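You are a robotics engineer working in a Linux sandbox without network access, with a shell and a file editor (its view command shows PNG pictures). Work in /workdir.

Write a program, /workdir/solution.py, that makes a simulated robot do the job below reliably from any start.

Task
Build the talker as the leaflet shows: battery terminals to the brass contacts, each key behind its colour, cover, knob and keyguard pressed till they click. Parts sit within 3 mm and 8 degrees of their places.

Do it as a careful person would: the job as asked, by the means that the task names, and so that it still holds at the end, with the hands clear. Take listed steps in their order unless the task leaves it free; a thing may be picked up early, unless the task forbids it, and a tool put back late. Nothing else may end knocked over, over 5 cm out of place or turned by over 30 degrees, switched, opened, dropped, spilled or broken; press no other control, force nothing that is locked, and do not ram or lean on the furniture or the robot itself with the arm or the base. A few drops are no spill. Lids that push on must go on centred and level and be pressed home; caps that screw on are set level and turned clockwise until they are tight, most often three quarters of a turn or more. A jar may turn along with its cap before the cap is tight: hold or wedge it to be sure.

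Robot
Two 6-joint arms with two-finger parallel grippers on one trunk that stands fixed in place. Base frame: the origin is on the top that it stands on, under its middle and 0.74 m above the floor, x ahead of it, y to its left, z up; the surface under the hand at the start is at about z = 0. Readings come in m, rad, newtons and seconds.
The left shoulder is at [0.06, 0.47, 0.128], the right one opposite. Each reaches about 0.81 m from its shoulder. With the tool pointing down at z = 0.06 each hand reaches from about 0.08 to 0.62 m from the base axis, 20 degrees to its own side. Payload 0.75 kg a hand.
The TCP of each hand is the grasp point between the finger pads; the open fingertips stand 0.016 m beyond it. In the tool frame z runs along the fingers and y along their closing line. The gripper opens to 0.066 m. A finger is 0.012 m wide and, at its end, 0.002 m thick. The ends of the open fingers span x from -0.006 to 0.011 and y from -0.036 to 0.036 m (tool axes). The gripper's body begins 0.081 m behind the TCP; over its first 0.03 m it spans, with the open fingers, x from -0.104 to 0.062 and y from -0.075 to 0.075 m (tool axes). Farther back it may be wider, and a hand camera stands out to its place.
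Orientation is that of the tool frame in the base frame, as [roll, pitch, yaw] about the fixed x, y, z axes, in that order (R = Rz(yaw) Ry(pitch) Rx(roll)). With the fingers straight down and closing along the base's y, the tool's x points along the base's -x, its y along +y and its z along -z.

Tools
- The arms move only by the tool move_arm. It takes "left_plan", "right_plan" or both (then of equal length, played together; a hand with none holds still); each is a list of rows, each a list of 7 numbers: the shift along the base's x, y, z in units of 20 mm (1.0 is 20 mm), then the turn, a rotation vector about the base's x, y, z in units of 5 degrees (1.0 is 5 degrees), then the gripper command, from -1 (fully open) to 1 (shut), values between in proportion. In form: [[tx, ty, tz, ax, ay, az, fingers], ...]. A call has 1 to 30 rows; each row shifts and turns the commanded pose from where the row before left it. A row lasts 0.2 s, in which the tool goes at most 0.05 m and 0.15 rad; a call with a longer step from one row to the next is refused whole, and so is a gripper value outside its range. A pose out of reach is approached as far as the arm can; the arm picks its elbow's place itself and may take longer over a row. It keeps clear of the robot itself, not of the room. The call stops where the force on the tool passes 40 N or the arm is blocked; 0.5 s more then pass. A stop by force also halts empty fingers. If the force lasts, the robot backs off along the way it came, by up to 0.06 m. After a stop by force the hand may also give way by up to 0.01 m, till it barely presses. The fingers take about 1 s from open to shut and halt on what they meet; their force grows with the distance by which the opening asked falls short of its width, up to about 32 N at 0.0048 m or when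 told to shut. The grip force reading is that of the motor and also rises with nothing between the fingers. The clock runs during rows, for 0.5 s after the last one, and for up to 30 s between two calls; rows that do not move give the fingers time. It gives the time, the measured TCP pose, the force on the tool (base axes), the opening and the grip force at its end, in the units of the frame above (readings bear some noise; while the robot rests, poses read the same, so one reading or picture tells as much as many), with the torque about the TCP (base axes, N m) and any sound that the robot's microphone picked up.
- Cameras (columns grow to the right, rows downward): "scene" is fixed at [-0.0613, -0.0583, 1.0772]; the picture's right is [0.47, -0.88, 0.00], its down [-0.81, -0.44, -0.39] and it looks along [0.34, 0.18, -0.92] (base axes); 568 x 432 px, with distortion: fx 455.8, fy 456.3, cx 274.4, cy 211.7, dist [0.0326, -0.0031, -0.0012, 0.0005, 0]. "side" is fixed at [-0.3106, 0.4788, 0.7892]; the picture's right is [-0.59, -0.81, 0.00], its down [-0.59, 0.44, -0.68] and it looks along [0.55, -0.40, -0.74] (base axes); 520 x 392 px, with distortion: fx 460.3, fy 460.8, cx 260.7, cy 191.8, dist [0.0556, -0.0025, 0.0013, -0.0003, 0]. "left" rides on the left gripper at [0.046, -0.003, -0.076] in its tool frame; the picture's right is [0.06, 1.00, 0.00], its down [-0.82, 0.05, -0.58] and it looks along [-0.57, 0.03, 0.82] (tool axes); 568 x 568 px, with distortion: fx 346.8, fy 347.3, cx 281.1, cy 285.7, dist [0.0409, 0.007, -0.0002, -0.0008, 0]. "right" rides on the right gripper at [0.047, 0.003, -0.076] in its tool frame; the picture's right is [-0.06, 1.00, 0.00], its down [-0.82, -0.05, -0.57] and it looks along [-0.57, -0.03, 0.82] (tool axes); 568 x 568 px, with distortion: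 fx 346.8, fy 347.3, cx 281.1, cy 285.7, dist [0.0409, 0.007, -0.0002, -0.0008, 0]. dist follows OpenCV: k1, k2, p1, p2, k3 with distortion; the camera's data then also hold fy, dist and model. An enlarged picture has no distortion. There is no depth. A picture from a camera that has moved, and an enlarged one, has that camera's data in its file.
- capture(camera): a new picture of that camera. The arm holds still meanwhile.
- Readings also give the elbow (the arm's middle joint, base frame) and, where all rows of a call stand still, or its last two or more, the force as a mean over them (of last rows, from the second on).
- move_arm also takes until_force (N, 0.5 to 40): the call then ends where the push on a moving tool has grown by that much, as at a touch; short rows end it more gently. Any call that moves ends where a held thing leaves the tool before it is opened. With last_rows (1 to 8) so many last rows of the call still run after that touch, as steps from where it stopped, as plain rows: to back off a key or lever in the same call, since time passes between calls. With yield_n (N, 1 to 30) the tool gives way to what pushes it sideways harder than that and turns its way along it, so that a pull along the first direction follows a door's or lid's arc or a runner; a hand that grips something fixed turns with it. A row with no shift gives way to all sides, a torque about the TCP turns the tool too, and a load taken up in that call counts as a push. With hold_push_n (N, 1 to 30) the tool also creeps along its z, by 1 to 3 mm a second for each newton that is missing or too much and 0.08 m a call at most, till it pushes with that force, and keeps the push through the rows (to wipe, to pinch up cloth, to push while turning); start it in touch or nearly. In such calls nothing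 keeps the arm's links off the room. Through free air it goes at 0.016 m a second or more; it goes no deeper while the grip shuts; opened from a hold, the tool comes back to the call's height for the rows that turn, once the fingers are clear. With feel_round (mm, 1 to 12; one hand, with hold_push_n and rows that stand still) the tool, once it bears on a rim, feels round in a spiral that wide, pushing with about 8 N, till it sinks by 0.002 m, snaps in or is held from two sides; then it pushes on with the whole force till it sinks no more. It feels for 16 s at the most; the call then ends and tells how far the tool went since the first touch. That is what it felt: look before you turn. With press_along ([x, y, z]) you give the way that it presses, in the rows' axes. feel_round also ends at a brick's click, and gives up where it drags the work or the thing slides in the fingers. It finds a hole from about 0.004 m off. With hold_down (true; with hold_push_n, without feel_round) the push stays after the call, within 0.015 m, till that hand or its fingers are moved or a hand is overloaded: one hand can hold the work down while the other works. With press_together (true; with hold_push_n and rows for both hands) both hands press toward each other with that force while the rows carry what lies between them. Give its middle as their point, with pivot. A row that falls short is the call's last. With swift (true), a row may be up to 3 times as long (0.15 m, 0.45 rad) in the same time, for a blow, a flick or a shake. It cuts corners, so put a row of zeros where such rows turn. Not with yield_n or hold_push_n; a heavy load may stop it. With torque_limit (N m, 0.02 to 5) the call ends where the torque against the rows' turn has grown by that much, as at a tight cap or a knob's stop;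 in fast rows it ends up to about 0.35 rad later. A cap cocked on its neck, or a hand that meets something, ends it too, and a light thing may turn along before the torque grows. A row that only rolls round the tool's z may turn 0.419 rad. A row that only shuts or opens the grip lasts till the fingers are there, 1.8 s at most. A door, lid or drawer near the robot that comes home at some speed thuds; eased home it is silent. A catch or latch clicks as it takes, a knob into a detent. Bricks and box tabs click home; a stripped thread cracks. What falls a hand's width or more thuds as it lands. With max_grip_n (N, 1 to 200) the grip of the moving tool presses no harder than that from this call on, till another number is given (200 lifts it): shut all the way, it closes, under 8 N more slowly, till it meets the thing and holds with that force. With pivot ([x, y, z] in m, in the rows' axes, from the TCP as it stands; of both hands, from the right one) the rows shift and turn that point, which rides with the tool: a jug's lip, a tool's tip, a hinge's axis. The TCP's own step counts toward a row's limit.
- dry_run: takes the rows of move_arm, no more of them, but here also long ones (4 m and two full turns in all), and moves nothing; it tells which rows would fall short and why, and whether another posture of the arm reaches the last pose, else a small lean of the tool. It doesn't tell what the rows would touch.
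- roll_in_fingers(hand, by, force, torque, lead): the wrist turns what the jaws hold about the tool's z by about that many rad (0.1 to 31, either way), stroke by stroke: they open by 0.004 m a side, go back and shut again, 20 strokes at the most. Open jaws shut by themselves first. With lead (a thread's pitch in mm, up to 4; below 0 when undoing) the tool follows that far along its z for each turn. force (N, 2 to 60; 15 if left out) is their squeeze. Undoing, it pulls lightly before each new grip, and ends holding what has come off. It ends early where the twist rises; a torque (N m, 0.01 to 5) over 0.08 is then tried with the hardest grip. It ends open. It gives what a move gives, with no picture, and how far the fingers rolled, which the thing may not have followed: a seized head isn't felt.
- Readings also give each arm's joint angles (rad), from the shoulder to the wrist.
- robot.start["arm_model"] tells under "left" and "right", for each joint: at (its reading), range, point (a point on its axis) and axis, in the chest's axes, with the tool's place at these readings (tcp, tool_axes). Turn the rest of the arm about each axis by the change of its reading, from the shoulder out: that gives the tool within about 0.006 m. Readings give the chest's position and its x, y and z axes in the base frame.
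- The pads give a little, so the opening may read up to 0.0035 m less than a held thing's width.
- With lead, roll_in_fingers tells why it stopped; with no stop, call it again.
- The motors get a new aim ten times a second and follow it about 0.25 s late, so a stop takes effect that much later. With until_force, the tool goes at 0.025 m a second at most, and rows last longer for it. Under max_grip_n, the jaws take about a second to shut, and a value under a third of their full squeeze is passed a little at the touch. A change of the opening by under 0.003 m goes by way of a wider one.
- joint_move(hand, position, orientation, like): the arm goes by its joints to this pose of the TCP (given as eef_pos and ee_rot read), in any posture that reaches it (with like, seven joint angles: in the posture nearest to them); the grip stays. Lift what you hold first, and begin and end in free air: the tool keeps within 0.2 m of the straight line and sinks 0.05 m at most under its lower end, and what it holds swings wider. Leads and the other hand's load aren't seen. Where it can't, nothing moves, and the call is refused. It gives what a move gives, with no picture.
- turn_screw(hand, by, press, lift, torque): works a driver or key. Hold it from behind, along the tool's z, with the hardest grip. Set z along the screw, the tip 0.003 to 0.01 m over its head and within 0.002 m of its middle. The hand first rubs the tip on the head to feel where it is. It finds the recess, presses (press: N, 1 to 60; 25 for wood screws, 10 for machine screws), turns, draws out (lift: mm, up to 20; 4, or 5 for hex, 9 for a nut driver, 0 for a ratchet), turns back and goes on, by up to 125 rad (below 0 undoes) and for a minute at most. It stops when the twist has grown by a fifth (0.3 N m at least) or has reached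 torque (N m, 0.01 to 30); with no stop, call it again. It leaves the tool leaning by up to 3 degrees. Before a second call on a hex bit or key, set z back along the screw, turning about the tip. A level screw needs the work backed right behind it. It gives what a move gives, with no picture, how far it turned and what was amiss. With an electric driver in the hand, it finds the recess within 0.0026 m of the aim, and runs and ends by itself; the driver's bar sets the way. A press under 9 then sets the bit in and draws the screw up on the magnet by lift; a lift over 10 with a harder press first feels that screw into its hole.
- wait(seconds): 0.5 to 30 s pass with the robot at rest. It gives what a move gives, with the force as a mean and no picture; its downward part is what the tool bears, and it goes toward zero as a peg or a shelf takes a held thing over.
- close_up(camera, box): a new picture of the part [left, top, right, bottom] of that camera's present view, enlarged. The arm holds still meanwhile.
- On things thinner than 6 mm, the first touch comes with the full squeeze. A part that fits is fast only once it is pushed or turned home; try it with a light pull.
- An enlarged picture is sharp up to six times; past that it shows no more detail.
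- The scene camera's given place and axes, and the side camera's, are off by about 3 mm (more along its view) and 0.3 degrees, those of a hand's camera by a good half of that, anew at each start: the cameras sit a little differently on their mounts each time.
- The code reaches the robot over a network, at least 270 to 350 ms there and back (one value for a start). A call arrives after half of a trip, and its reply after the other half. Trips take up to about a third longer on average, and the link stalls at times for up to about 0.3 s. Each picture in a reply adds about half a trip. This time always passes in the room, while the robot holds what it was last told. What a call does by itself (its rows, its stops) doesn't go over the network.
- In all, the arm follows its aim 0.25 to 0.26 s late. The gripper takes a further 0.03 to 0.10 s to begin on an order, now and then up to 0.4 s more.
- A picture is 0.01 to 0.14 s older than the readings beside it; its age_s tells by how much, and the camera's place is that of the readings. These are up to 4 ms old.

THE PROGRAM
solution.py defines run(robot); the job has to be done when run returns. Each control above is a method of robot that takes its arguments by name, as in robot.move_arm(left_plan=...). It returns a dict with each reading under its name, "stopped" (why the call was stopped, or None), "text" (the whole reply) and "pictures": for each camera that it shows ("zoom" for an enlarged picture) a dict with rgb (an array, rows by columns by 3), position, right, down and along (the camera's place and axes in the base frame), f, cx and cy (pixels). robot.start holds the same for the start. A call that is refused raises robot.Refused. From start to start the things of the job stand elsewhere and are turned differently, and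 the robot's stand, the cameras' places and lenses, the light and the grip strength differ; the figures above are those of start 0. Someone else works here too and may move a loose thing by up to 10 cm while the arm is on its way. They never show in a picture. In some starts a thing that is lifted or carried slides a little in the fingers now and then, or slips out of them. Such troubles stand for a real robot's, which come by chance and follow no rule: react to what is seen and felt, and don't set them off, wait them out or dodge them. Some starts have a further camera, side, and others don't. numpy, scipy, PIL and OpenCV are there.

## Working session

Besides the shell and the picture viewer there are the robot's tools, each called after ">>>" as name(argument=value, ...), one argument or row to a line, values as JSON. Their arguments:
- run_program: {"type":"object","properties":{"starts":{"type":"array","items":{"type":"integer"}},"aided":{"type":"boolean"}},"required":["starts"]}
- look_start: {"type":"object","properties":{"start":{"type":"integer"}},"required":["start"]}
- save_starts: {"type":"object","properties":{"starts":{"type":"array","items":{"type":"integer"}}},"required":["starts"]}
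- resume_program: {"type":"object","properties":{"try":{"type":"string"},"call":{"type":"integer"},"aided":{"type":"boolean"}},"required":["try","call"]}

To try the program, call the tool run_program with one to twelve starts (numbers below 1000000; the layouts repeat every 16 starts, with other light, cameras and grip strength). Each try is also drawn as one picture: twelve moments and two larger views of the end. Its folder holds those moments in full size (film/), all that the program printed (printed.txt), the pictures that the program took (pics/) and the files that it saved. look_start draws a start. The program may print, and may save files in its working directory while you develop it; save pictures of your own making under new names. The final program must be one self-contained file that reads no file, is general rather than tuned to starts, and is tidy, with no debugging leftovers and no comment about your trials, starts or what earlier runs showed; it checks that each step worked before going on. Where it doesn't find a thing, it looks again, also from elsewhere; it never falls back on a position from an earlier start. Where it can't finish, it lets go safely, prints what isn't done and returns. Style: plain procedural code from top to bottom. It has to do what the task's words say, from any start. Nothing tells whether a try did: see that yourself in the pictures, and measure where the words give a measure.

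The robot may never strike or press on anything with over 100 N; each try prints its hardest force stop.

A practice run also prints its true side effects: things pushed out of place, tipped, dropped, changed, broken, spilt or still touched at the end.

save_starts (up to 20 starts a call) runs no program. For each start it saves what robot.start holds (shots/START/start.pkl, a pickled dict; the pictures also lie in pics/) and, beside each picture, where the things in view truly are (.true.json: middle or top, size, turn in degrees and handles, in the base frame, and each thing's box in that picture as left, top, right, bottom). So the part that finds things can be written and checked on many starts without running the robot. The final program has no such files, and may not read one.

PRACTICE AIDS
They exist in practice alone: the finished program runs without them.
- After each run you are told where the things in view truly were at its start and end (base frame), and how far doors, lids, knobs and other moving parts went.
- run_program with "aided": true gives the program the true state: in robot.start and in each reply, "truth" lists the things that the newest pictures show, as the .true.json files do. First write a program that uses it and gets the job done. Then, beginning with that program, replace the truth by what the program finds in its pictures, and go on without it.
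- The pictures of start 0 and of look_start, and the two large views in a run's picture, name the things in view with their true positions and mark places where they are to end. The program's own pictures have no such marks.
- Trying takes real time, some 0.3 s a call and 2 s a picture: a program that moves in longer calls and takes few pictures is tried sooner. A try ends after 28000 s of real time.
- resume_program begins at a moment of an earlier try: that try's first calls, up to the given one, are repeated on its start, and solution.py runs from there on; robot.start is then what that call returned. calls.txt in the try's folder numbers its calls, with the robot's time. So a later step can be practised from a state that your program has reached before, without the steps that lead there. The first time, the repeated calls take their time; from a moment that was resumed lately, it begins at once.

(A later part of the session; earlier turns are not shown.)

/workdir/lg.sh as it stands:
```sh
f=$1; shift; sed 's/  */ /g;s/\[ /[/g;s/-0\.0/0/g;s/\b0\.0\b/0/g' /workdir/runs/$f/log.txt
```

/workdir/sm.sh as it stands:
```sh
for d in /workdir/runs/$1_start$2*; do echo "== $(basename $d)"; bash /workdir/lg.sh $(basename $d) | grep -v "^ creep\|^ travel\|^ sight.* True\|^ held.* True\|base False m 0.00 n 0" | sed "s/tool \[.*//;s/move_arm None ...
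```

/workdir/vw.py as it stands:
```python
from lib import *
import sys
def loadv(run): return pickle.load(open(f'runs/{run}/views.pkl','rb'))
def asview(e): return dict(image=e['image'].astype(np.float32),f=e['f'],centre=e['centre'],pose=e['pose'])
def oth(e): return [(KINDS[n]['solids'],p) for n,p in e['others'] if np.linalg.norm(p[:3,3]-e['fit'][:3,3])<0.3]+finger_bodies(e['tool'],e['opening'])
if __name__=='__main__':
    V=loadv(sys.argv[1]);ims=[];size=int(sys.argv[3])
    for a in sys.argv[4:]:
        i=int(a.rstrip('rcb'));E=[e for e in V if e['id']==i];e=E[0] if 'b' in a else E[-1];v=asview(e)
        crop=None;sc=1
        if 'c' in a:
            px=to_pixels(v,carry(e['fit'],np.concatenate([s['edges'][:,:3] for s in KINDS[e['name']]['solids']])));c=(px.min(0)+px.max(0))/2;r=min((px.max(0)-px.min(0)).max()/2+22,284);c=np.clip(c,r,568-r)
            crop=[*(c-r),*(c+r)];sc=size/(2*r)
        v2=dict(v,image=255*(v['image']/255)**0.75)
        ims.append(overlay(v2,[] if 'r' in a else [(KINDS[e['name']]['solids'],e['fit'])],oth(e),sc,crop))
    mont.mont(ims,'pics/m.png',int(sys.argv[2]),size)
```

>>> run_program(
  starts=[0,5,2,11,13,14],
  aided=true,
)

```text
start 0: the program ran to its end; ended at 802 s after 347 calls; force stops 0; side effects: none; picture: runs/016_start0/film.png
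truly, at the start (base frame, m): block battery middle [0.297, 0.178, 0.013], turned -71.0 degrees; small speaker middle [0.295, 0.305, 0.01], turned 171.0 degrees; key switch middle [0.591, 0.237, 0.013], turned -97.0 degrees; blue key middle [0.157, -0.242, 0.013], turned -92.0 degrees; key switch middle [0.178, -0.052, 0.013], turned 155.0 degrees; green key middle [0.183, -0.341, 0.013], turned -103.0 degrees; key switch middle [0.095, 0.35, 0.013], turned 150.0 degrees; red key middle [0.2, -0.144, 0.013], turned -109.0 degrees; speaker cover middle [0.398, 0.265, 0.017], turned -90.0 degrees; volume knob middle [0.198, 0.336, 0.01], turned 6.0 degrees; keyguard middle [0.364, -0.265, 0.014], turned -92.0 degrees; talker base middle [0.317, 0.02, 0.028], turned -90.0 degrees; leaflet middle [0.583, -0.085, 0.133], turned -79.0 degrees
truly, at the end (base frame, m): block battery middle [0.358, 0.079, 0.023], turned -90.0 degrees; small speaker middle [0.359, 0.003, 0.02], turned 156.0 degrees; key switch middle [0.293, 0.02, 0.023], turned -90.0 degrees; blue key middle [0.293, 0.088, 0.041], turned 147.0 degrees; key switch middle [0.293, -0.048, 0.023], turned -180.0 degrees; green key middle [0.292, 0.02, 0.041], turned 59.0 degrees; key switch middle [0.293, 0.088, 0.023], turned -180.0 degrees; red key middle [0.293, -0.048, 0.041], turned -124.0 degrees; speaker cover middle [0.359, 0.021, 0.027], turned -90.0 degrees; volume knob middle [0.359, -0.053, 0.054], turned -174.0 degrees; keyguard middle [0.293, 0.02, 0.024], turned -90.0 degrees
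The talker is built.

start 5: the program ran to its end; ended at 804 s after 354 calls; force stops 0; side effects: none; picture: runs/016_start5/film.png
truly, at the start (base frame, m): block battery middle [0.264, 0.19, 0.013], turned -47.0 degrees; small speaker middle [0.462, 0.035, 0.01], turned 91.0 degrees; key switch middle [0.323, 0.318, 0.013], turned -1.0 degrees; blue key middle [0.203, -0.261, 0.013], turned -90.0 degrees; key switch middle [0.473, -0.044, 0.013], turned -46.0 degrees; green key middle [0.233, -0.429, 0.013], turned 107.0 degrees; key switch middle [0.122, 0.229, 0.013], turned 115.0 degrees; red key middle [0.295, -0.222, 0.013], turned -86.0 degrees; speaker cover middle [0.429, 0.254, 0.017], turned -76.0 degrees; volume knob middle [0.267, 0.302, 0.01], turned 36.0 degrees; keyguard middle [0.442, -0.321, 0.014], turned -75.0 degrees; talker base middle [0.317, -0.03, 0.028], turned -90.0 degrees; leaflet middle [0.615, -0.017, 0.133], turned -90.0 degrees
truly, at the end (base frame, m): block battery middle [0.358, 0.028, 0.023], turned -90.0 degrees; small speaker middle [0.36, -0.048, 0.02], turned 76.0 degrees; key switch middle [0.292, 0.037, 0.023], turned -90.0 degrees; blue key middle [0.292, 0.037, 0.041], turned -119.0 degrees; key switch middle [0.293, -0.099, 0.023], turned 0.0 degrees; green key middle [0.293, -0.031, 0.041], turned 91.0 degrees; key switch middle [0.293, -0.031, 0.023], turned 90.0 degrees; red key middle [0.293, -0.099, 0.041], turned -86.0 degrees; speaker cover middle [0.359, -0.03, 0.027], turned -89.0 degrees; volume knob middle [0.36, -0.104, 0.054], turned -174.0 degrees; keyguard middle [0.293, -0.031, 0.024], turned -90.0 degrees
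The talker is built.

start 2: the program ran to its end; ended at 759 s after 342 calls; force stops 0; side effects: none; picture: runs/016_start2/film.png
truly, at the start (base frame, m): block battery middle [0.202, 0.136, 0.013], turned -46.0 degrees; small speaker middle [0.024, 0.093, 0.01], turned 14.0 degrees; key switch middle [0.208, 0.271, 0.013], turned 122.0 degrees; blue key middle [0.116, -0.214, 0.013], turned -65.0 degrees; key switch middle [0.205, 0.202, 0.013], turned -94.0 degrees; green key middle [0.221, -0.428, 0.013], turned -61.0 degrees; key switch middle [0.387, 0.04, 0.013], turned -1.0 degrees; red key middle [0.133, -0.101, 0.013], turned -99.0 degrees; speaker cover middle [0.342, 0.264, 0.017], turned -93.0 degrees; volume knob middle [0.238, 0.316, 0.01], turned -92.0 degrees; keyguard middle [0.337, -0.341, 0.014], turned -75.0 degrees; talker base middle [0.267, -0.03, 0.028], turned -90.0 degrees; leaflet middle [0.551, -0.012, 0.133], turned -92.0 degrees
truly, at the end (base frame, m): block battery middle [0.308, 0.029, 0.023], turned -90.0 degrees; small speaker middle [0.308, -0.048, 0.02], turned 29.0 degrees; key switch middle [0.242, 0.039, 0.023], turned 90.0 degrees; blue key middle [0.242, 0.038, 0.041], turned -95.0 degrees; key switch middle [0.242, -0.029, 0.023], turned -90.0 degrees; green key middle [0.242, -0.03, 0.041], turned -33.0 degrees; key switch middle [0.242, -0.097, 0.023], turned 0.0 degrees; red key middle [0.242, -0.098, 0.041], turned -128.0 degrees; speaker cover middle [0.308, -0.029, 0.027], turned -90.0 degrees; volume knob middle [0.308, -0.103, 0.054], turned 43.0 degrees; keyguard middle [0.242, -0.029, 0.024], turned -90.0 degrees
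The talker is built.

start 11: the program ran to its end; ended at 672 s after 328 calls; force stops 0; side effects: none; picture: runs/016_start11/film.png
truly, at the start (base frame, m): block battery middle [0.065, 0.081, 0.013], turned -55.0 degrees; small speaker middle [0.219, 0.192, 0.01], turned -120.0 degrees; key switch middle [0.113, 0.203, 0.013], turned 142.0 degrees; blue key middle [0.13, -0.25, 0.013], turned -95.0 degrees; key switch middle [0.333, -0.066, 0.013], turned 85.0 degrees; green key middle [0.122, -0.319, 0.013], turned -11.0 degrees; key switch middle [0.227, 0.287, 0.013], turned -87.0 degrees; red key middle [0.076, -0.177, 0.013], turned -122.0 degrees; speaker cover middle [0.319, 0.296, 0.017], turned -99.0 degrees; volume knob middle [0.164, 0.305, 0.01], turned 145.0 degrees; keyguard middle [0.301, -0.253, 0.014], turned 108.0 degrees; leaflet middle [0.499, 0.022, 0.133], turned -87.0 degrees; talker base middle [0.217, 0.02, 0.028], turned -90.0 degrees
truly, at the end (base frame, m): block battery middle [0.256, 0.08, 0.023], turned -89.0 degrees; small speaker middle [0.258, 0.003, 0.02], turned -135.0 degrees; key switch middle [0.113, 0.203, 0.013], turned 142.0 degrees; blue key middle [0.13, -0.25, 0.013], turned -95.0 degrees; key switch middle [0.333, -0.066, 0.013], turned 85.0 degrees; green key middle [0.122, -0.319, 0.013], turned -11.0 degrees; key switch middle [0.227, 0.287, 0.013], turned -87.0 degrees; red key middle [0.076, -0.177, 0.013], turned -122.0 degrees; speaker cover middle [0.257, 0.022, 0.027], turned -89.0 degrees; volume knob middle [0.112, 0.373, 0.01], turned 144.0 degrees; keyguard middle [0.301, -0.253, 0.014], turned 108.0 degrees
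The talker is not finished: the knob could not be fitted. Not fitted: blue key, green key, red key, keyguard, switch, knob.

start 13: the program ran to its end; ended at 843 s after 366 calls; force stops 0; side effects: none; picture: runs/016_start13/film.png
truly, at the start (base frame, m): block battery middle [0.294, 0.121, 0.013], turned -139.0 degrees; small speaker middle [0.221, 0.432, 0.01], turned -75.0 degrees; key switch middle [0.422, 0.102, 0.013], turned -113.0 degrees; blue key middle [0.138, -0.317, 0.013], turned -178.0 degrees; key switch middle [0.406, 0.051, 0.013], turned -168.0 degrees; green key middle [0.222, -0.309, 0.013], turned -95.0 degrees; key switch middle [0.039, 0.292, 0.013], turned 167.0 degrees; red key middle [0.136, -0.155, 0.013], turned -83.0 degrees; speaker cover middle [0.408, 0.288, 0.017], turned 31.0 degrees; volume knob middle [0.072, 0.23, 0.01], turned 162.0 degrees; keyguard middle [0.31, -0.303, 0.014], turned -93.0 degrees; talker base middle [0.267, -0.03, 0.028], turned -90.0 degrees; leaflet middle [0.554, -0.042, 0.133], turned -90.0 degrees
truly, at the end (base frame, m): block battery middle [0.309, 0.03, 0.023], turned 90.0 degrees; small speaker middle [0.309, -0.046, 0.02], turned 76.0 degrees; key switch middle [0.242, -0.029, 0.023], turned 90.0 degrees; blue key middle [0.242, 0.04, 0.041], turned -43.0 degrees; key switch middle [0.243, -0.096, 0.023], turned -180.0 degrees; green key middle [0.242, -0.029, 0.041], turned -95.0 degrees; key switch middle [0.242, 0.04, 0.023], turned -180.0 degrees; red key middle [0.243, -0.096, 0.041], turned -113.0 degrees; speaker cover middle [0.309, -0.029, 0.027], turned -90.0 degrees; volume knob middle [0.309, -0.103, 0.054], turned -33.0 degrees; keyguard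 middle [0.243, -0.029, 0.024], turned -90.0 degrees
The talker is built.

start 14: the program ran to its end; ended at 833 s after 352 calls; force stops 0; side effects: none; picture: runs/016_start14/film.png
truly, at the start (base frame, m): block battery middle [0.231, 0.202, 0.013], turned 116.0 degrees; small speaker middle [0.399, 0.034, 0.01], turned -38.0 degrees; key switch middle [0.268, 0.341, 0.013], turned 143.0 degrees; blue key middle [0.111, -0.281, 0.013], turned -60.0 degrees; key switch middle [0.23, 0.288, 0.013], turned 158.0 degrees; green key middle [0.313, -0.521, 0.013], turned 114.0 degrees; key switch middle [0.134, 0.054, 0.013], turned -2.0 degrees; red key middle [0.228, -0.219, 0.013], turned -94.0 degrees; speaker cover middle [0.369, 0.28, 0.017], turned -99.0 degrees; volume knob middle [0.106, 0.315, 0.01], turned -53.0 degrees; keyguard middle [0.37, -0.304, 0.014], turned -114.0 degrees; talker base middle [0.267, -0.03, 0.028], turned -90.0 degrees; leaflet middle [0.555, 0.074, 0.133], turned -92.0 degrees
truly, at the end (base frame, m): block battery middle [0.309, 0.029, 0.023], turned -90.0 degrees; small speaker middle [0.309, -0.048, 0.02], turned -54.0 degrees; key switch middle [0.243, 0.039, 0.023], turned 90.0 degrees; blue key middle [0.243, 0.039, 0.041], turned 45.0 degrees; key switch middle [0.243, -0.029, 0.023], turned 90.0 degrees; green key middle [0.242, -0.029, 0.041], turned 173.0 degrees; key switch middle [0.243, -0.097, 0.023], turned 90.0 degrees; red key middle [0.242, -0.097, 0.041], turned -110.0 degrees; speaker cover middle [0.309, -0.03, 0.027], turned -90.0 degrees; volume knob middle [0.309, -0.104, 0.054], turned 169.0 degrees; keyguard middle [0.243, -0.03, 0.024], turned -90.0 degrees
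The talker is built.
```

```bash
cd /workdir; bash sm.sh 016
```

```text
== 016_start0
labels ['blue', 'green', 'red'] [] |
P battery 0.64 left 0 17.5 |SET -1.0 0 0 |OK[-0.5 1.0 -0.5 -0.3 -0.3 -0.2] |
P speaker 1.46 left 10 40.0 |SET 0.8 0.2 0 |OK[0.7 -0.6 -0.3 0.4 -0.4 0] |
P cover 0.54 left 10 58.0 | !! 101  snap |SET 0 2.5 1 |OK[0 0 0.2 0 -0.1 0] |
P knob 2.91 left 20 22.5 | !! 128  snap |SET -1.2 1.2 1 |OK[0.2 0 -0.1 -0.2 0 0] |
P switch 1.12 right 0 22.0 |SET -0.3 0 0 |OK[0.2 0.1 0 0.1 0 0.5] |
P switch 3.51 left 10 9.000000000000002 | held 175 switch False m 0.47 n 36 [0 0 0.3 -0.1 -0.1 -0.1] open 7.6 |SET 0.2 1.8 0 |OK[0 0.1 -0.2 0 0.1 0.2] |
P switch 4.01 left 20 9.000000000000002 |SET 0.9 0 0 |OK[-0.2 0.1 -0.2 0 0.1 0] |
P blue key 2.77 right 20 39.6 |SET 0.8 0.2 0 |OK[0.8 0 -0.4 -0.1 0.3 0] |
P green key 1.11 right 10 39.6 |SET 4.4 9.6 0 |SET 2.5 9.0 0 |OK[-0.4 0.8 -0.6 0 0.3 0] |
P red key 0.01 right 0 39.6 |SET -0.3 0.2 0 |OK[0.3 0 -0.3 -0.2 0.1 0] |
P keyguard 0.54 right 10 58.0 |SET -0.9 0.9 0 |OK[-0.2 -0.1 0.9 -0.1 -0.1 0] | !! 343  snap |PRESS keyguard [-0.1 1.4] [2.9 -4.1 11.0] 3 |END 848 |
== 016_start11
labels ['blue', 'green', 'red'] [] |
P battery 10.68 left 30 17.5 |SET 1.9 2.2 0 |OK[-0.5 0.1 -0.3 -0.2 -0.1 0.3] |
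P speaker 1.01 left 0 40.0 |SET 1.1 5.3 0 |OK[0.1 -0.9 0.4 0.2 -0.2 0] |
P cover 0.11 left 0 58.0 | !! 110  snap |SET 0.1 1.2 1 |OK[0.1 -0.1 0.3 0 -0.2 0.1] |
P knob 1.72 left 10 22.5 | sight 120 knob False m 0.00 n 0  |REFIND 120 knob [171.4 305.0 0] |FOUND 123 [array([120.3, 374.7])] |
P knob 28.36 left 30 22.5 | sight 125 knob False m 0.45 n 49  |REFIND 125 knob [120.3 374.7 0] |FOUND 152 [array([120.4, 373.8])] |
P knob 28.52 left 20 22.5 | sight 154 knob False m 0.49 n 47  |REFIND 154 knob [120.4 373.8 0] |FOUND 181 [array([120.6, 373.6])] |
P knob 33.96 left 20 22.5 | sight 183 knob False m 0.43 n 56  |REFIND 183 knob [120.6 373.6 0] |FOUND 210 [array([120.4, 373.7])] |
P knob 36.93 left 40 22.5 | sight 212 knob False m 0.53 n 58  |REFIND 212 knob [120.4 373.7 0] |FOUND 240 [array([120.6, 373.9])] |
P knob 42.1 left 30 22.5 | sight 242 knob False m 0.48 n 48  |REFIND 242 knob [120.6 373.9 0] |FOUND 269 [array([120.5, 374.0])] |
P knob 46.85 left 20 22.5 | sight 271 knob False m 0.43 n 54  |REFIND 271 knob [120.5 374.0 0] |FOUND 298 [array([120.4, 373.8])] |
P knob 48.69 left 40 22.5 | sight 300 knob False m 0.50 n 51  |REFIND 300 knob [120.4 373.8 0] |FOUND 327 [array([120.3, 373.9])] |END 798 |
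== 016_start13
labels ['blue', 'green', 'red'] [] |
P battery 0.83 left 0 17.5 |SET 1.8 9.2 0 | sight 62 battery False m 0.57 n 65  |OK[3.3 0.5 0.2 14.2 -5.3 2.3] | sight 64 battery False m 0.56 n 86  |OK[-1.1 14.1 6.9 11.6 -4.3 0.7] |OK[-1.8 -1.5 0.7 1.0 -0.1 3.8] |
P speaker 3.25 left 10 40.0 |SET 0.3 2.2 0 |OK[0.6 -0.2 0.1 0.1 -0.2 0] |
P cover 0.79 left 10 58.0 |SET 1.1 22.6 0 |OK[0 -0.5 1.5 0.6 -0.5 -0.1] | !! 139  snap |PRESS cover [-0.6 19.9] [-8.9 -18.2 24.2] 1 |
P knob 4.82 left 30 22.5 | !! 165  snap |SET -2.0 2.1 1 |OK[0.2 0.3 0 -0.2 -0.1 0] |
P switch 3.06 left 20 22.0 |SET 1.3 9.1 0 |OK[0.1 0.1 -0.3 0 0.2 0.2] |
P switch 2.36 left 0 22.0 |SET 3.2 9.7 0 |SET -0.3 0 0 |OK[-0.1 0 -0.1 -0.2 0.1 0.8] |
P switch 1.89 left 10 22.0 |SET -0.4 0 0 |OK[-0.1 0.3 -0.1 -0.2 0.1 0.3] |
P blue key 1.17 right 10 39.6 |SET 0.1 1.7 0 |OK[-0.4 1.0 0.1 -0.1 0.6 0] |
P green key 0.11 right 0 39.6 |SET 0.9 0.7 0 |OK[-0.4 0.5 -0.6 -0.2 0.2 0] |
P red key 0.01 right 0 39.6 |SET -0.2 1.5 0 |OK[0.4 0.9 0.2 -0.2 -0.1 0] |
P keyguard 0.09 right 0 58.0 |SET -1.0 0 0 |OK[-0.3 -0.2 1.1 -0.1 0.2 -0.1] | !! 363  snap |PRESS keyguard [-0.4 0.1] [-0.4 -3.1 6.0] 3 |END 876 |
== 016_start14
 sight 15 base False m 0.40 n 441  |labels ['blue', 'green', 'red'] [] |
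P battery 1.17 left 0 17.5 |SET -0.6 0.2 0 |OK[-0.3 0.7 -0.3 -0.2 -0.3 0] |
P speaker 2.28 left 10 40.0 |SET 0.8 1.7 0 |OK[0.9 -0.7 -0.1 0.2 -0.2 0] |
P cover 0.88 left 10 58.0 | sight 89 cover False m 0.08 n 16  |REFIND 89 cover [381.1 267.9 0] |FOUND 92 [array([413.8, 182.4])] |
P cover 0.83 left 10 58.0 | !! 112  snap |SET -0.1 2.2 1 |OK[0.1 -0.2 0.2 0.2 0 0] |
P knob 4.38 left 30 22.5 | !! 141  snap |SET -2.4 0 1 |OK[0.3 0.3 -0.1 -0.2 -0.1 0] |
P switch 1.44 right 0 22.0 |SET -0.6 0 0 |OK[0.2 -0.1 -0.1 0 0.1 0.3] |
P switch 1.69 left 0 22.0 |SET 0.1 1.0 0 |OK[-0.1 -0.1 0.1 0 0.2 -0.2] |
P switch 1.16 left 0 22.0 |SET 0.9 0.3 0 |OK[-0.3 -0.2 0 -0.1 0.1 0.3] |
P blue key 0.86 right 10 39.6 |SET 1.3 10.8 0 |OK[0.3 0.9 0.1 0.1 0.6 0] |
P green key 0.06 right 0 39.6 |SET 0 0.8 0 |OK[-0.2 1.0 -0.1 -0.2 0.1 0] |
P red key 0.06 right 0 39.6 |SET 0 1.1 0 |OK[-0.4 0.7 0 -0.1 0 0] |
P keyguard 0.1 right 0 58.0 |SET -0.8 0 0 |OK[-0.1 -0.2 1.2 -0.2 0 -0.1] | !! 348  snap |PRESS keyguard [-0.9 1.6] [1.2 0.6 13.1] 3 |END 822 |
== 016_start2
labels ['blue', 'green', 'red'] [] |
P battery 0.63 left 0 17.5 |SET -0.3 0 0 |OK[-0.4 0.2 -0.2 -0.1 -0.2 0.2] |
P speaker 3.78 left 20 40.0 |SET 0.2 1.2 0 |OK[0.4 -0.8 0.3 0.3 -0.3 0] |
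P cover 0.69 left 10 58.0 | !! 106  snap |SET -0.3 2.2 1 |OK[0.2 -0.2 0.4 0.1 -0.1 0] |
P knob 4.54 left 30 22.5 | !! 136  snap |SET -1.9 1.2 1 |OK[0.3 -0.1 0.1 -0.4 -0.2 0] |
P switch 2.99 left 20 22.0 |SET 0.4 6.9 0 |OK[-0.2 0 -0.1 0.1 0 0.2] |
P switch 1.58 left 0 22.0 |SET -0.6 4.1 0 |OK[-0.1 -0.3 0.1 -0.1 0.1 0.2] |
P switch 1.13 left 0 22.0 |SET 3.6 5.0 0 |SET -0.1 3.7 0 |OK[-0.1 0.1 -0.1 -0.2 0.1 -0.2] |
P blue key 0.53 right 10 39.6 |SET 0.5 1.0 0 |OK[-0.2 0.7 0.2 -0.2 0.3 0] |
P green key 0.89 right 10 39.6 |SET -0.3 0.2 0 |OK[-0.1 0.8 -0.2 -0.2 0.3 0] |
P red key 0.01 right 0 39.6 |SET -0.3 2.1 0 |OK[0.7 0.8 0.2 -0.2 0 0] |
P keyguard 0.17 right 0 58.0 |SET 11.8 10.2 0 | !! 336  snap |SET -2.5 0 1 |OK[-0.1 -0.5 0.7 -0.2 0 -0.1] |END 782 |
== 016_start5
labels ['blue', 'green', 'red'] [] |
P battery 1.26 left 10 17.5 |SET -0.4 0.1 0 |OK[-0.4 0.3 -0.3 -0.1 -0.2 0.2] |
P speaker 3.06 left 20 40.0 |SET 1.7 11.2 0 |OK[0.6 -0.5 0 0.3 -0.1 0] |
P cover 2.08 left 20 58.0 | !! 111  snap |SET 0.4 2.9 1 |OK[0.1 0 0.2 0 -0.1 0.1] |
P knob 5.46 left 30 22.5 | !! 143  snap |SET -1.8 1.3 1 |OK[0.3 -0.1 0.1 -0.5 -0.2 0] |
P switch 3.21 right 20 22.0 |SET 2.0 9.9 0 |OK[0.2 0 -0.1 -0.3 0.1 0.4] |
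P switch 2.01 left 10 22.0 |SET 0.2 3.7 0 |OK[-0.3 0 -0.1 0 0.1 0.4] |
P switch 1.13 left 0 22.0 |SET -0.5 0 0 |OK[-0.4 -0.2 -0.2 -0.1 0.2 0.9] |
P blue key 0.82 right 10 39.6 |SET 0.7 1.2 0 |OK[0 0 -0.2 0.3 0.4 0] |
P green key 0.85 right 10 39.6 |SET -0.4 0.1 0 |OK[-0.3 0.7 0 0 0 0] |
P red key 0.01 right 0 39.6 |SET 0.1 0.6 0 |OK[0.4 0.1 0.3 -0.1 -0.2 -0.1] |
P keyguard 0.2 right 0 58.0 |SET 10.4 9.3 0 |SET -0.8 0 0 |OK[0.1 0.1 1.2 -0.1 -0.1 0] | !! 350  snap |PRESS keyguard [-0.6 0] [2.7 4.0 13.6] 3 |END 843 |
```

```bash
cd /workdir && bash lg.sh 016_start13 | grep -n "battery" | cut -c1-130 | head -12; python3 vw.py 016_start11 4 400 125 212 125c 212c; cp pics/m.png pics/m1.png; ls runs/016_start11/pics | grep png | sed -n '42,62p' | tr '\n' ' '
```

```text
22: sight 34 battery True m 0.64 n 103 tool [0 0 0.2 0 0 0] thing [8.1 8.4 0 0.2] rest [1.3 -1.6 -2.8 -0.3 -0.2 0]
23:PLAN battery 0.83 left 0 17.5 False
25: sight 36 battery True m 0.88 n 62 tool [0.2 0 0.4 0 0 0] thing [-8.1 -7.0 0 0] rest [0.8 0.9 -4.4 0.2 -0.2 0]
28: sight 39 battery True m 0.94 n 109 tool [0 -0.1 0.3 -0.1 0 0] thing [0.3 0 0 -0.1] rest [0.6 0.5 -2.3 0.8 -0.2 0]
31: held 43 battery True m 0.87 n 61 [0.7 0.2 0.3 0.1 0 0] open 16.4
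33: held 46 battery True m 0.73 n 44 [-0.2 0.2 0.5 -0.1 0.2 0.1] open 16.4
36: held 48 battery True m 0.83 n 53 [0.1 -0.2 -0.4 0 0.3 -0.1] open 16.4
47:SET battery 1.8 9.2 0
52: sight 62 battery False m 0.57 n 65 tool [0 0 0 0 0 0] thing [0 0 0 0] rest [-0.6 0.1 3.7 0.9 0.1 -2.5]
53: sight 62 battery True m 0.74 n 85 tool [0 0 0 0 0 0] thing [3.3 0.5 0.2 2.3] rest [0.1 -0.2 -0.4 0.2 -0.1 0]
54:SEATED battery [3.3 0.5 0.2 14.2 -5.3 2.3]
57: sight 64 battery False m 0.56 n 86 tool [0 0 0 0 0 0] thing [0 0 0 0] rest [-3.2 0.2 7.2 1.9 0.1 -5.1]
139_left.png 141_left.png 145_left.png 148_left.png 151_left.png 153_left.png 155_zoom.png 156_zoom.png 157_zoom.png 158_zoom.png 159_zoom.png 160_zoom.png 161_zoom.png 162_zoom.png 163_zoom.png 164_zoom.png 165_zoom.png 166_zoom.png 168_zoom.png 169_zoom.png 170_zoom.png 
```

View /workdir/pics/m1.png

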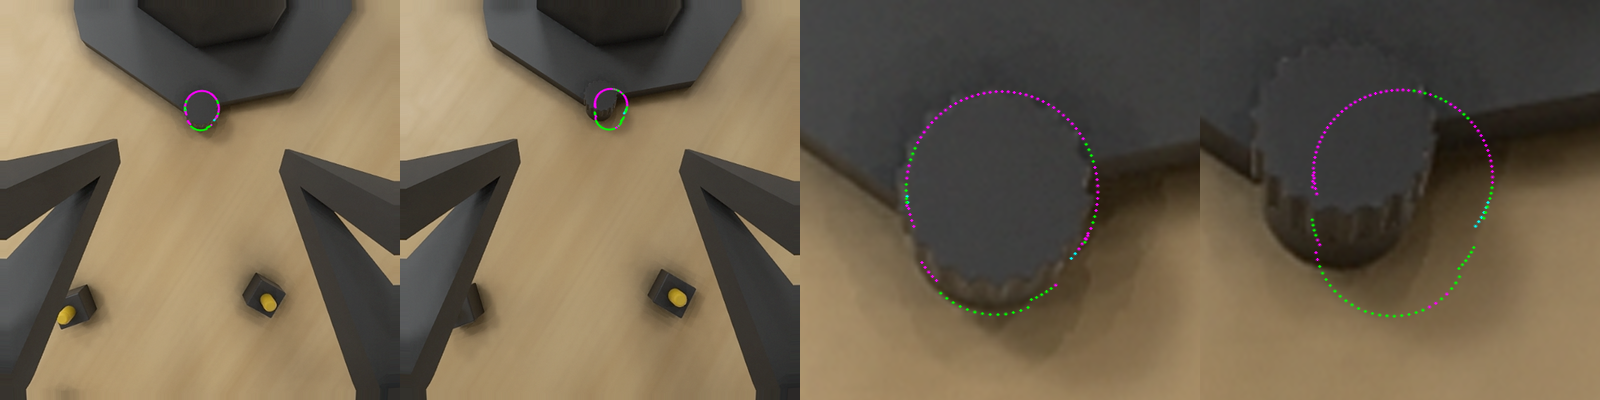

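```bash
cd /workdir && python3 vw.py 016_start13 5 320 34c 34cr 36cr 39cr 43cr 46cr 48cr 62cr 64cr 66cr
```

```text
Traceback (most recent call last):
  File "/workdir/vw.py", line 9, in <module>
    i=int(a.rstrip('rcb'));E=[e for e in V if e['id']==i];e=E[0] if 'b' in a else E[-1];v=asview(e)
                                                                                  ~^^^^
IndexError: list index out of range
```

View /workdir/pics/m.png

```text
The path /workdir/pics/m.png does not exist. Please provide a valid path.
```

```bash
cd /workdir && python3 vw.py 016_start13 5 320 34c 34cr 36cr 39cr 43cr 46cr 48cr 62cr 64cr 34r
```

```text
(no output)
```

View /workdir/pics/m.png

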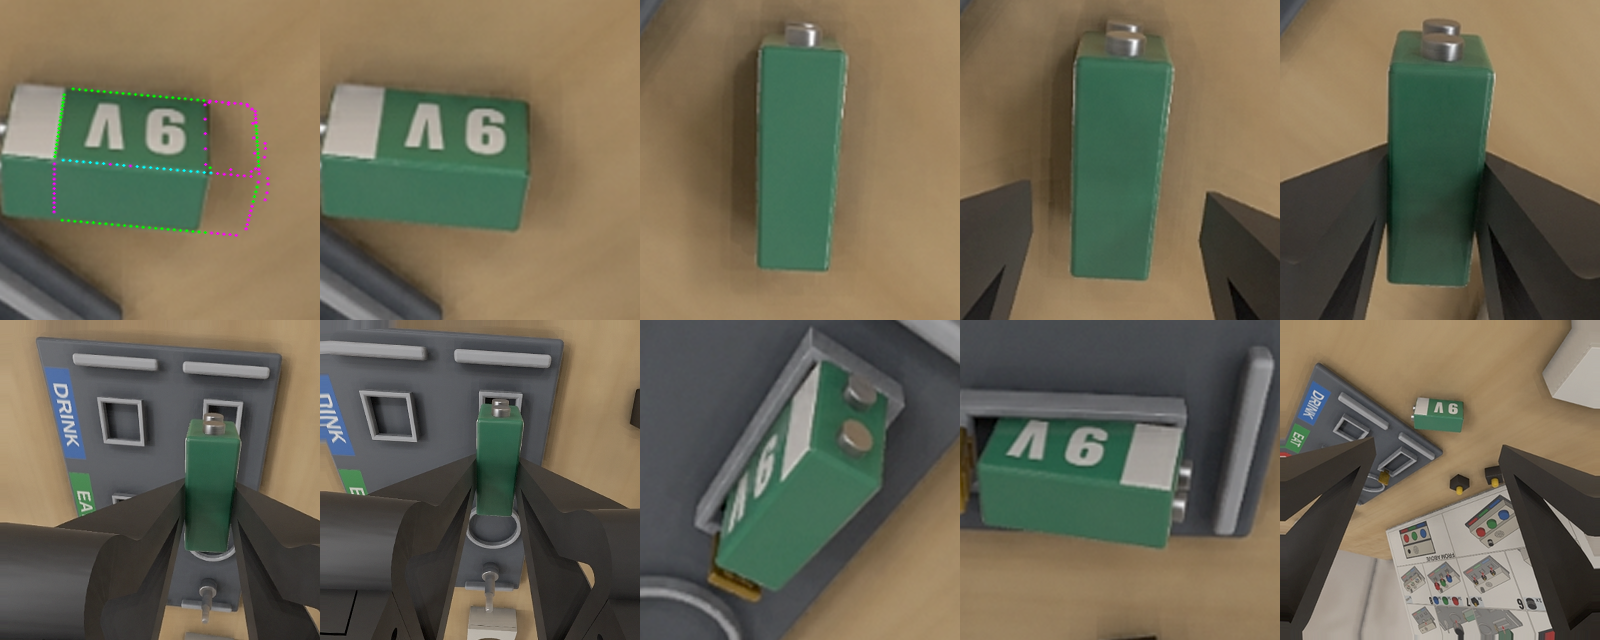

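```bash
cd /workdir && for s in 2 5; do bash lg.sh 016_start$s | sed -n '/^PLAN keyguard/,$p' | sed -n '/held/,/^SET/p' | tail -n +2| cut -c1-120 | head -24; done; python3 - <<'EOF'
import re,glob,collections
import numpy as np
D=collections.defaultdict(list)
for f in glob.glob('/workdir/runs/01[36]*/log.txt'):
    L=open(f).read().split('\n')
    for a,b in zip(L,L[1:]):
        m=re.match(r'\s+(sight|held) \d+ ([a-z ]+) (True|False) m ([\d.]+) n (\d+)',a)
        if m and int(m[5]): D[(m[2].split()[-1],'seated' if b.startswith('SEATED') else m[1])].append(float(m[4]))
for k,v in sorted(D.items()): print(k,len(v),np.sort(v)[:4],np.median(v).round(2))
EOF
```

```text
 travel 314 right [286.0 -28.6 125.7] miss [-4.9 1.7 10.9 2.1 1.2 0.1] q [1.1 0.5 1.2 -0.1 1.4 -0.5] t 723
 held 315 keyguard True m 0.92 n 216 [0.1 0 -0.1 0 0.1 0] open 57.5
 sight 315 base True m 1.00 n 81 tool [-0.1 -0.5 0 0 0 0.1] thing [0 0 0 0] rest [0 0 0 0 0 0]
 creep 316 dz -0.7 z 112.9 miss [-1.0 -0.2 1.3 0.6 0.2 0.1] F [6.3 15.1 0.3]
 creep 317 dz -31.5 z 85.0 miss [0.6 -0.1 -3.7 -0.3 0.2 0.1] F [0.6 3.5 3.4]
 creep 318 dz -7.4 z 76.9 miss [0.2 1.3 0.8 -0.3 -0.1 -0.2] F [-0.4 -1.2 1.9]
 held 319 keyguard True m 0.98 n 190 [0 0 0 0 0 0] open 57.5
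 sight 319 base True m 1.00 n 29 tool [-0.1 0 0 0 0 0] thing [0 0 0 0] rest [0.1 0 -0.1 0 0 0]
 creep 320 dz -3.1 z 71.6 miss [0.4 2.3 2.1 0.4 -0.5 -0.1] F [-2.7 -8.3 -0.3]
 creep 321 dz -0.4 z 70.0 miss [-1.0 1.3 1.2 0.3 -0.2 0.2] F [-3.8 -9.6 0.6]
 creep 322 dz 1.2 z 70.3 miss [-0.6 0.1 0.8 0 0.1 0.3] F [-0.2 -2.3 -3.6]
 creep 323 dz 0.8 z 70.5 miss [-0.4 -1.7 0.7 -0.4 0.2 -0.1] F [5.7 12.4 -1.2]
 creep 324 dz 0.7 z 70.7 miss [-0.1 0.3 0.4 0.1 -0.1 -0.1] F [2.2 6.8 -4.8]
 creep 325 dz -9.0 z 64.1 miss [-0.1 0.7 -2.3 -0.4 0.2 -0.1] F [-1.8 -4.2 3.6]
 creep 326 dz -9.0 z 62.6 miss [-0.6 -0.9 -7.6 -0.8 0.4 0] F [0.5 3.3 10.5]
 creep 327 dz -4.0 z 62.0 miss [-1.2 -2.5 -3.3 -0.6 0.2 0] F [-3.4 -7.1 9.3]
SET keyguard 11.8 10.2 0
 held 330 keyguard True m 0.97 n 186 [0.6 0 -0.1 0 1.6 0] open 57.5
 sight 330 base True m 1.00 n 69 tool [-0.1 0 0 0 0 0] thing [0 0 0 0] rest [0.1 0 0 0 0 0]
 creep 331 dz -1.5 z 75.8 miss [-1.6 -1.9 -2.1 -0.4 0.3 0.2] F [5.0 13.6 -1.2]
 creep 332 dz -2.1 z 73.5 miss [0.1 -0.3 0.2 -0.3 0 0.3] F [5.0 14.5 -1.1]
 creep 333 dz -9.0 z 67.4 miss [0.5 2.3 -2.9 -0.2 0 0] F [0 2.8 3.1]
 creep 334 dz -9.0 z 60.5 miss [0.6 0.9 -2.1 -0.3 0.1 0] F [0.8 3.4 3.2]
 creep 335 dz -4.0 z 53.7 miss [0.3 1.3 2.8 0.4 -0.2 -0.1] F [-5.3 -12.2 -0.2]
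 travel 312 right [332.1 -30.2 124.2] miss [-1.1 0.4 3.8 1.9 1.3 -0.1] q [1.0 0.6 1.0 -0.1 1.5 -0.6] t 763
 held 313 keyguard True m 0.91 n 224 [0.2 0 0 -0.1 0.1 0] open 57.4
 sight 313 base True m 0.99 n 92 tool [0.5 0.4 0 0.1 -0.1 0] thing [0 0 0 0] rest [0 0 0 0 0 0]
 creep 314 dz -4.8 z 112.1 miss [-1.4 -1.2 3.0 0.6 -0.4 0.1] F [8.8 17.3 0.6]
 creep 315 dz -32.2 z 78.8 miss [1.8 3.1 1.1 0.3 -0.2 0.2] F [4.6 6.1 0.5]
 creep 316 dz -2.7 z 80.8 miss [-0.4 -0.3 -4.7 -0.6 0.4 -0.1] F [-3.7 -10.1 -0.8]
 creep 317 dz -4.7 z 78.3 miss [-0.1 -0.9 -2.2 -0.5 0.3 -0.1] F [-5.1 -11.7 -1.9]
 held 318 keyguard True m 0.97 n 199 [0.1 0 0 -0.1 0 0] open 57.4
 sight 318 base True m 1.00 n 70 tool [-0.3 0.1 0.1 0 0 0] thing [0 0 0 0] rest [0.1 0 -0.2 0 0 0]
 creep 319 dz -6.1 z 72.8 miss [0.6 -1.4 -0.7 -0.5 0 -0.1] F [0.5 2.9 3.6]
 creep 320 dz -1.0 z 69.8 miss [1.1 0.6 2.0 0.5 -0.5 0.1] F [-8.0 -14.2 -2.6]
 creep 321 dz -0.2 z 70.0 miss [-0.6 -0.6 -0.4 0.2 0 0] F [2.6 4.4 -0.8]
 creep 322 dz -0.4 z 68.9 miss [-0.9 -1.3 0.7 -0.2 0.1 0] F [6.3 12.3 0.2]
 creep 323 dz 0.7 z 65.2 miss [1.3 0.3 4.4 0.2 -0.1 0] F [5.4 11.2 -2.8]
 creep 324 dz 4.4 z 66.7 miss [1.3 2.8 2.9 0.7 -0.3 0] F [1.6 4.3 -5.8]
 creep 325 dz -9.0 z 62.1 miss [-0.5 -0.5 -4.4 -0.6 0.2 0.1] F [2.2 5.6 4.1]
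 creep 326 dz -4.0 z 61.7 miss [-0.1 -0.7 -3.6 -0.6 0.3 -0.1] F [-2.9 -4.1 1.5]
 creep 327 dz -4.0 z 60.4 miss [0.6 -2.1 -2.6 -0.5 0.1 -0.1] F [-5.8 -9.8 2.9]
 creep 328 dz -4.0 z 59.0 miss [0.2 -2.3 -2.6 -0.5 0.1 -0.3] F [-4.9 -5.8 5.6]
SET keyguard 10.4 9.3 0
 held 332 keyguard True m 0.94 n 192 [-0.4 0 -0.1 0 -1.0 0] open 57.4
 sight 332 base True m 1.00 n 70 tool [0.1 0.1 0.1 0 0 0] thing [0 0 0 0] rest [0 -0.1 0 0 0 0]
 creep 333 dz -2.9 z 78.1 miss [-0.6 -1.6 -6.2 -1.0 0.1 0] F [-7.3 -15.4 -2.5]
 creep 334 dz -6.2 z 72.6 miss [1.4 0.9 -0.7 0.1 -0.3 0] F [-1.4 -3.3 0.6]
('base', 'sight') 312 [0.4  0.75 0.75 0.76] 0.93
('battery', 'held') 27 [0.38 0.56 0.59 0.65] 0.79
('battery', 'seated') 11 [0.64 0.67 0.7  0.71] 0.73
('battery', 'sight') 29 [0.56 0.57 0.61 0.62] 0.82
('cover', 'held') 24 [0.76 0.85 0.87 0.88] 0.97
('cover', 'seated') 8 [0.98 0.98 0.98 0.99] 0.99
('cover', 'sight') 18 [0.08 0.98 0.98 0.99] 1.0
('key', 'held') 55 [0.65 0.78 0.8  0.81] 0.95
('key', 'seated') 18 [0.54 0.65 0.68 0.68] 0.79
('key', 'sight') 36 [0.77 0.77 0.85 0.87] 0.97
('keyguard', 'held') 20 [0.87 0.88 0.9  0.9 ] 0.92
('keyguard', 'seated') 6 [0.95 0.95 0.95 0.95] 0.95
('keyguard', 'sight') 12 [0.94 0.96 0.96 0.97] 0.97
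('knob', 'held') 21 [1. 1. 1. 1.] 1.0
('knob', 'seated') 7 [1. 1. 1. 1.] 1.0
('knob', 'sight') 22 [0.43 0.43 0.45 0.48] 1.0
('speaker', 'held') 25 [0.67 0.71 0.77 0.8 ] 0.85
('speaker', 'seated') 8 [0.94 0.95 0.95 0.96] 0.96
('speaker', 'sight') 18 [0.77 0.78 0.8  0.8 ] 0.86
('switch', 'held') 63 [0.47 0.58 0.72 0.72] 0.91
('switch', 'seated') 20 [0.85 0.87 0.88 0.88] 0.92
('switch', 'sight') 52 [0.81 0.81 0.83 0.86] 0.98
```

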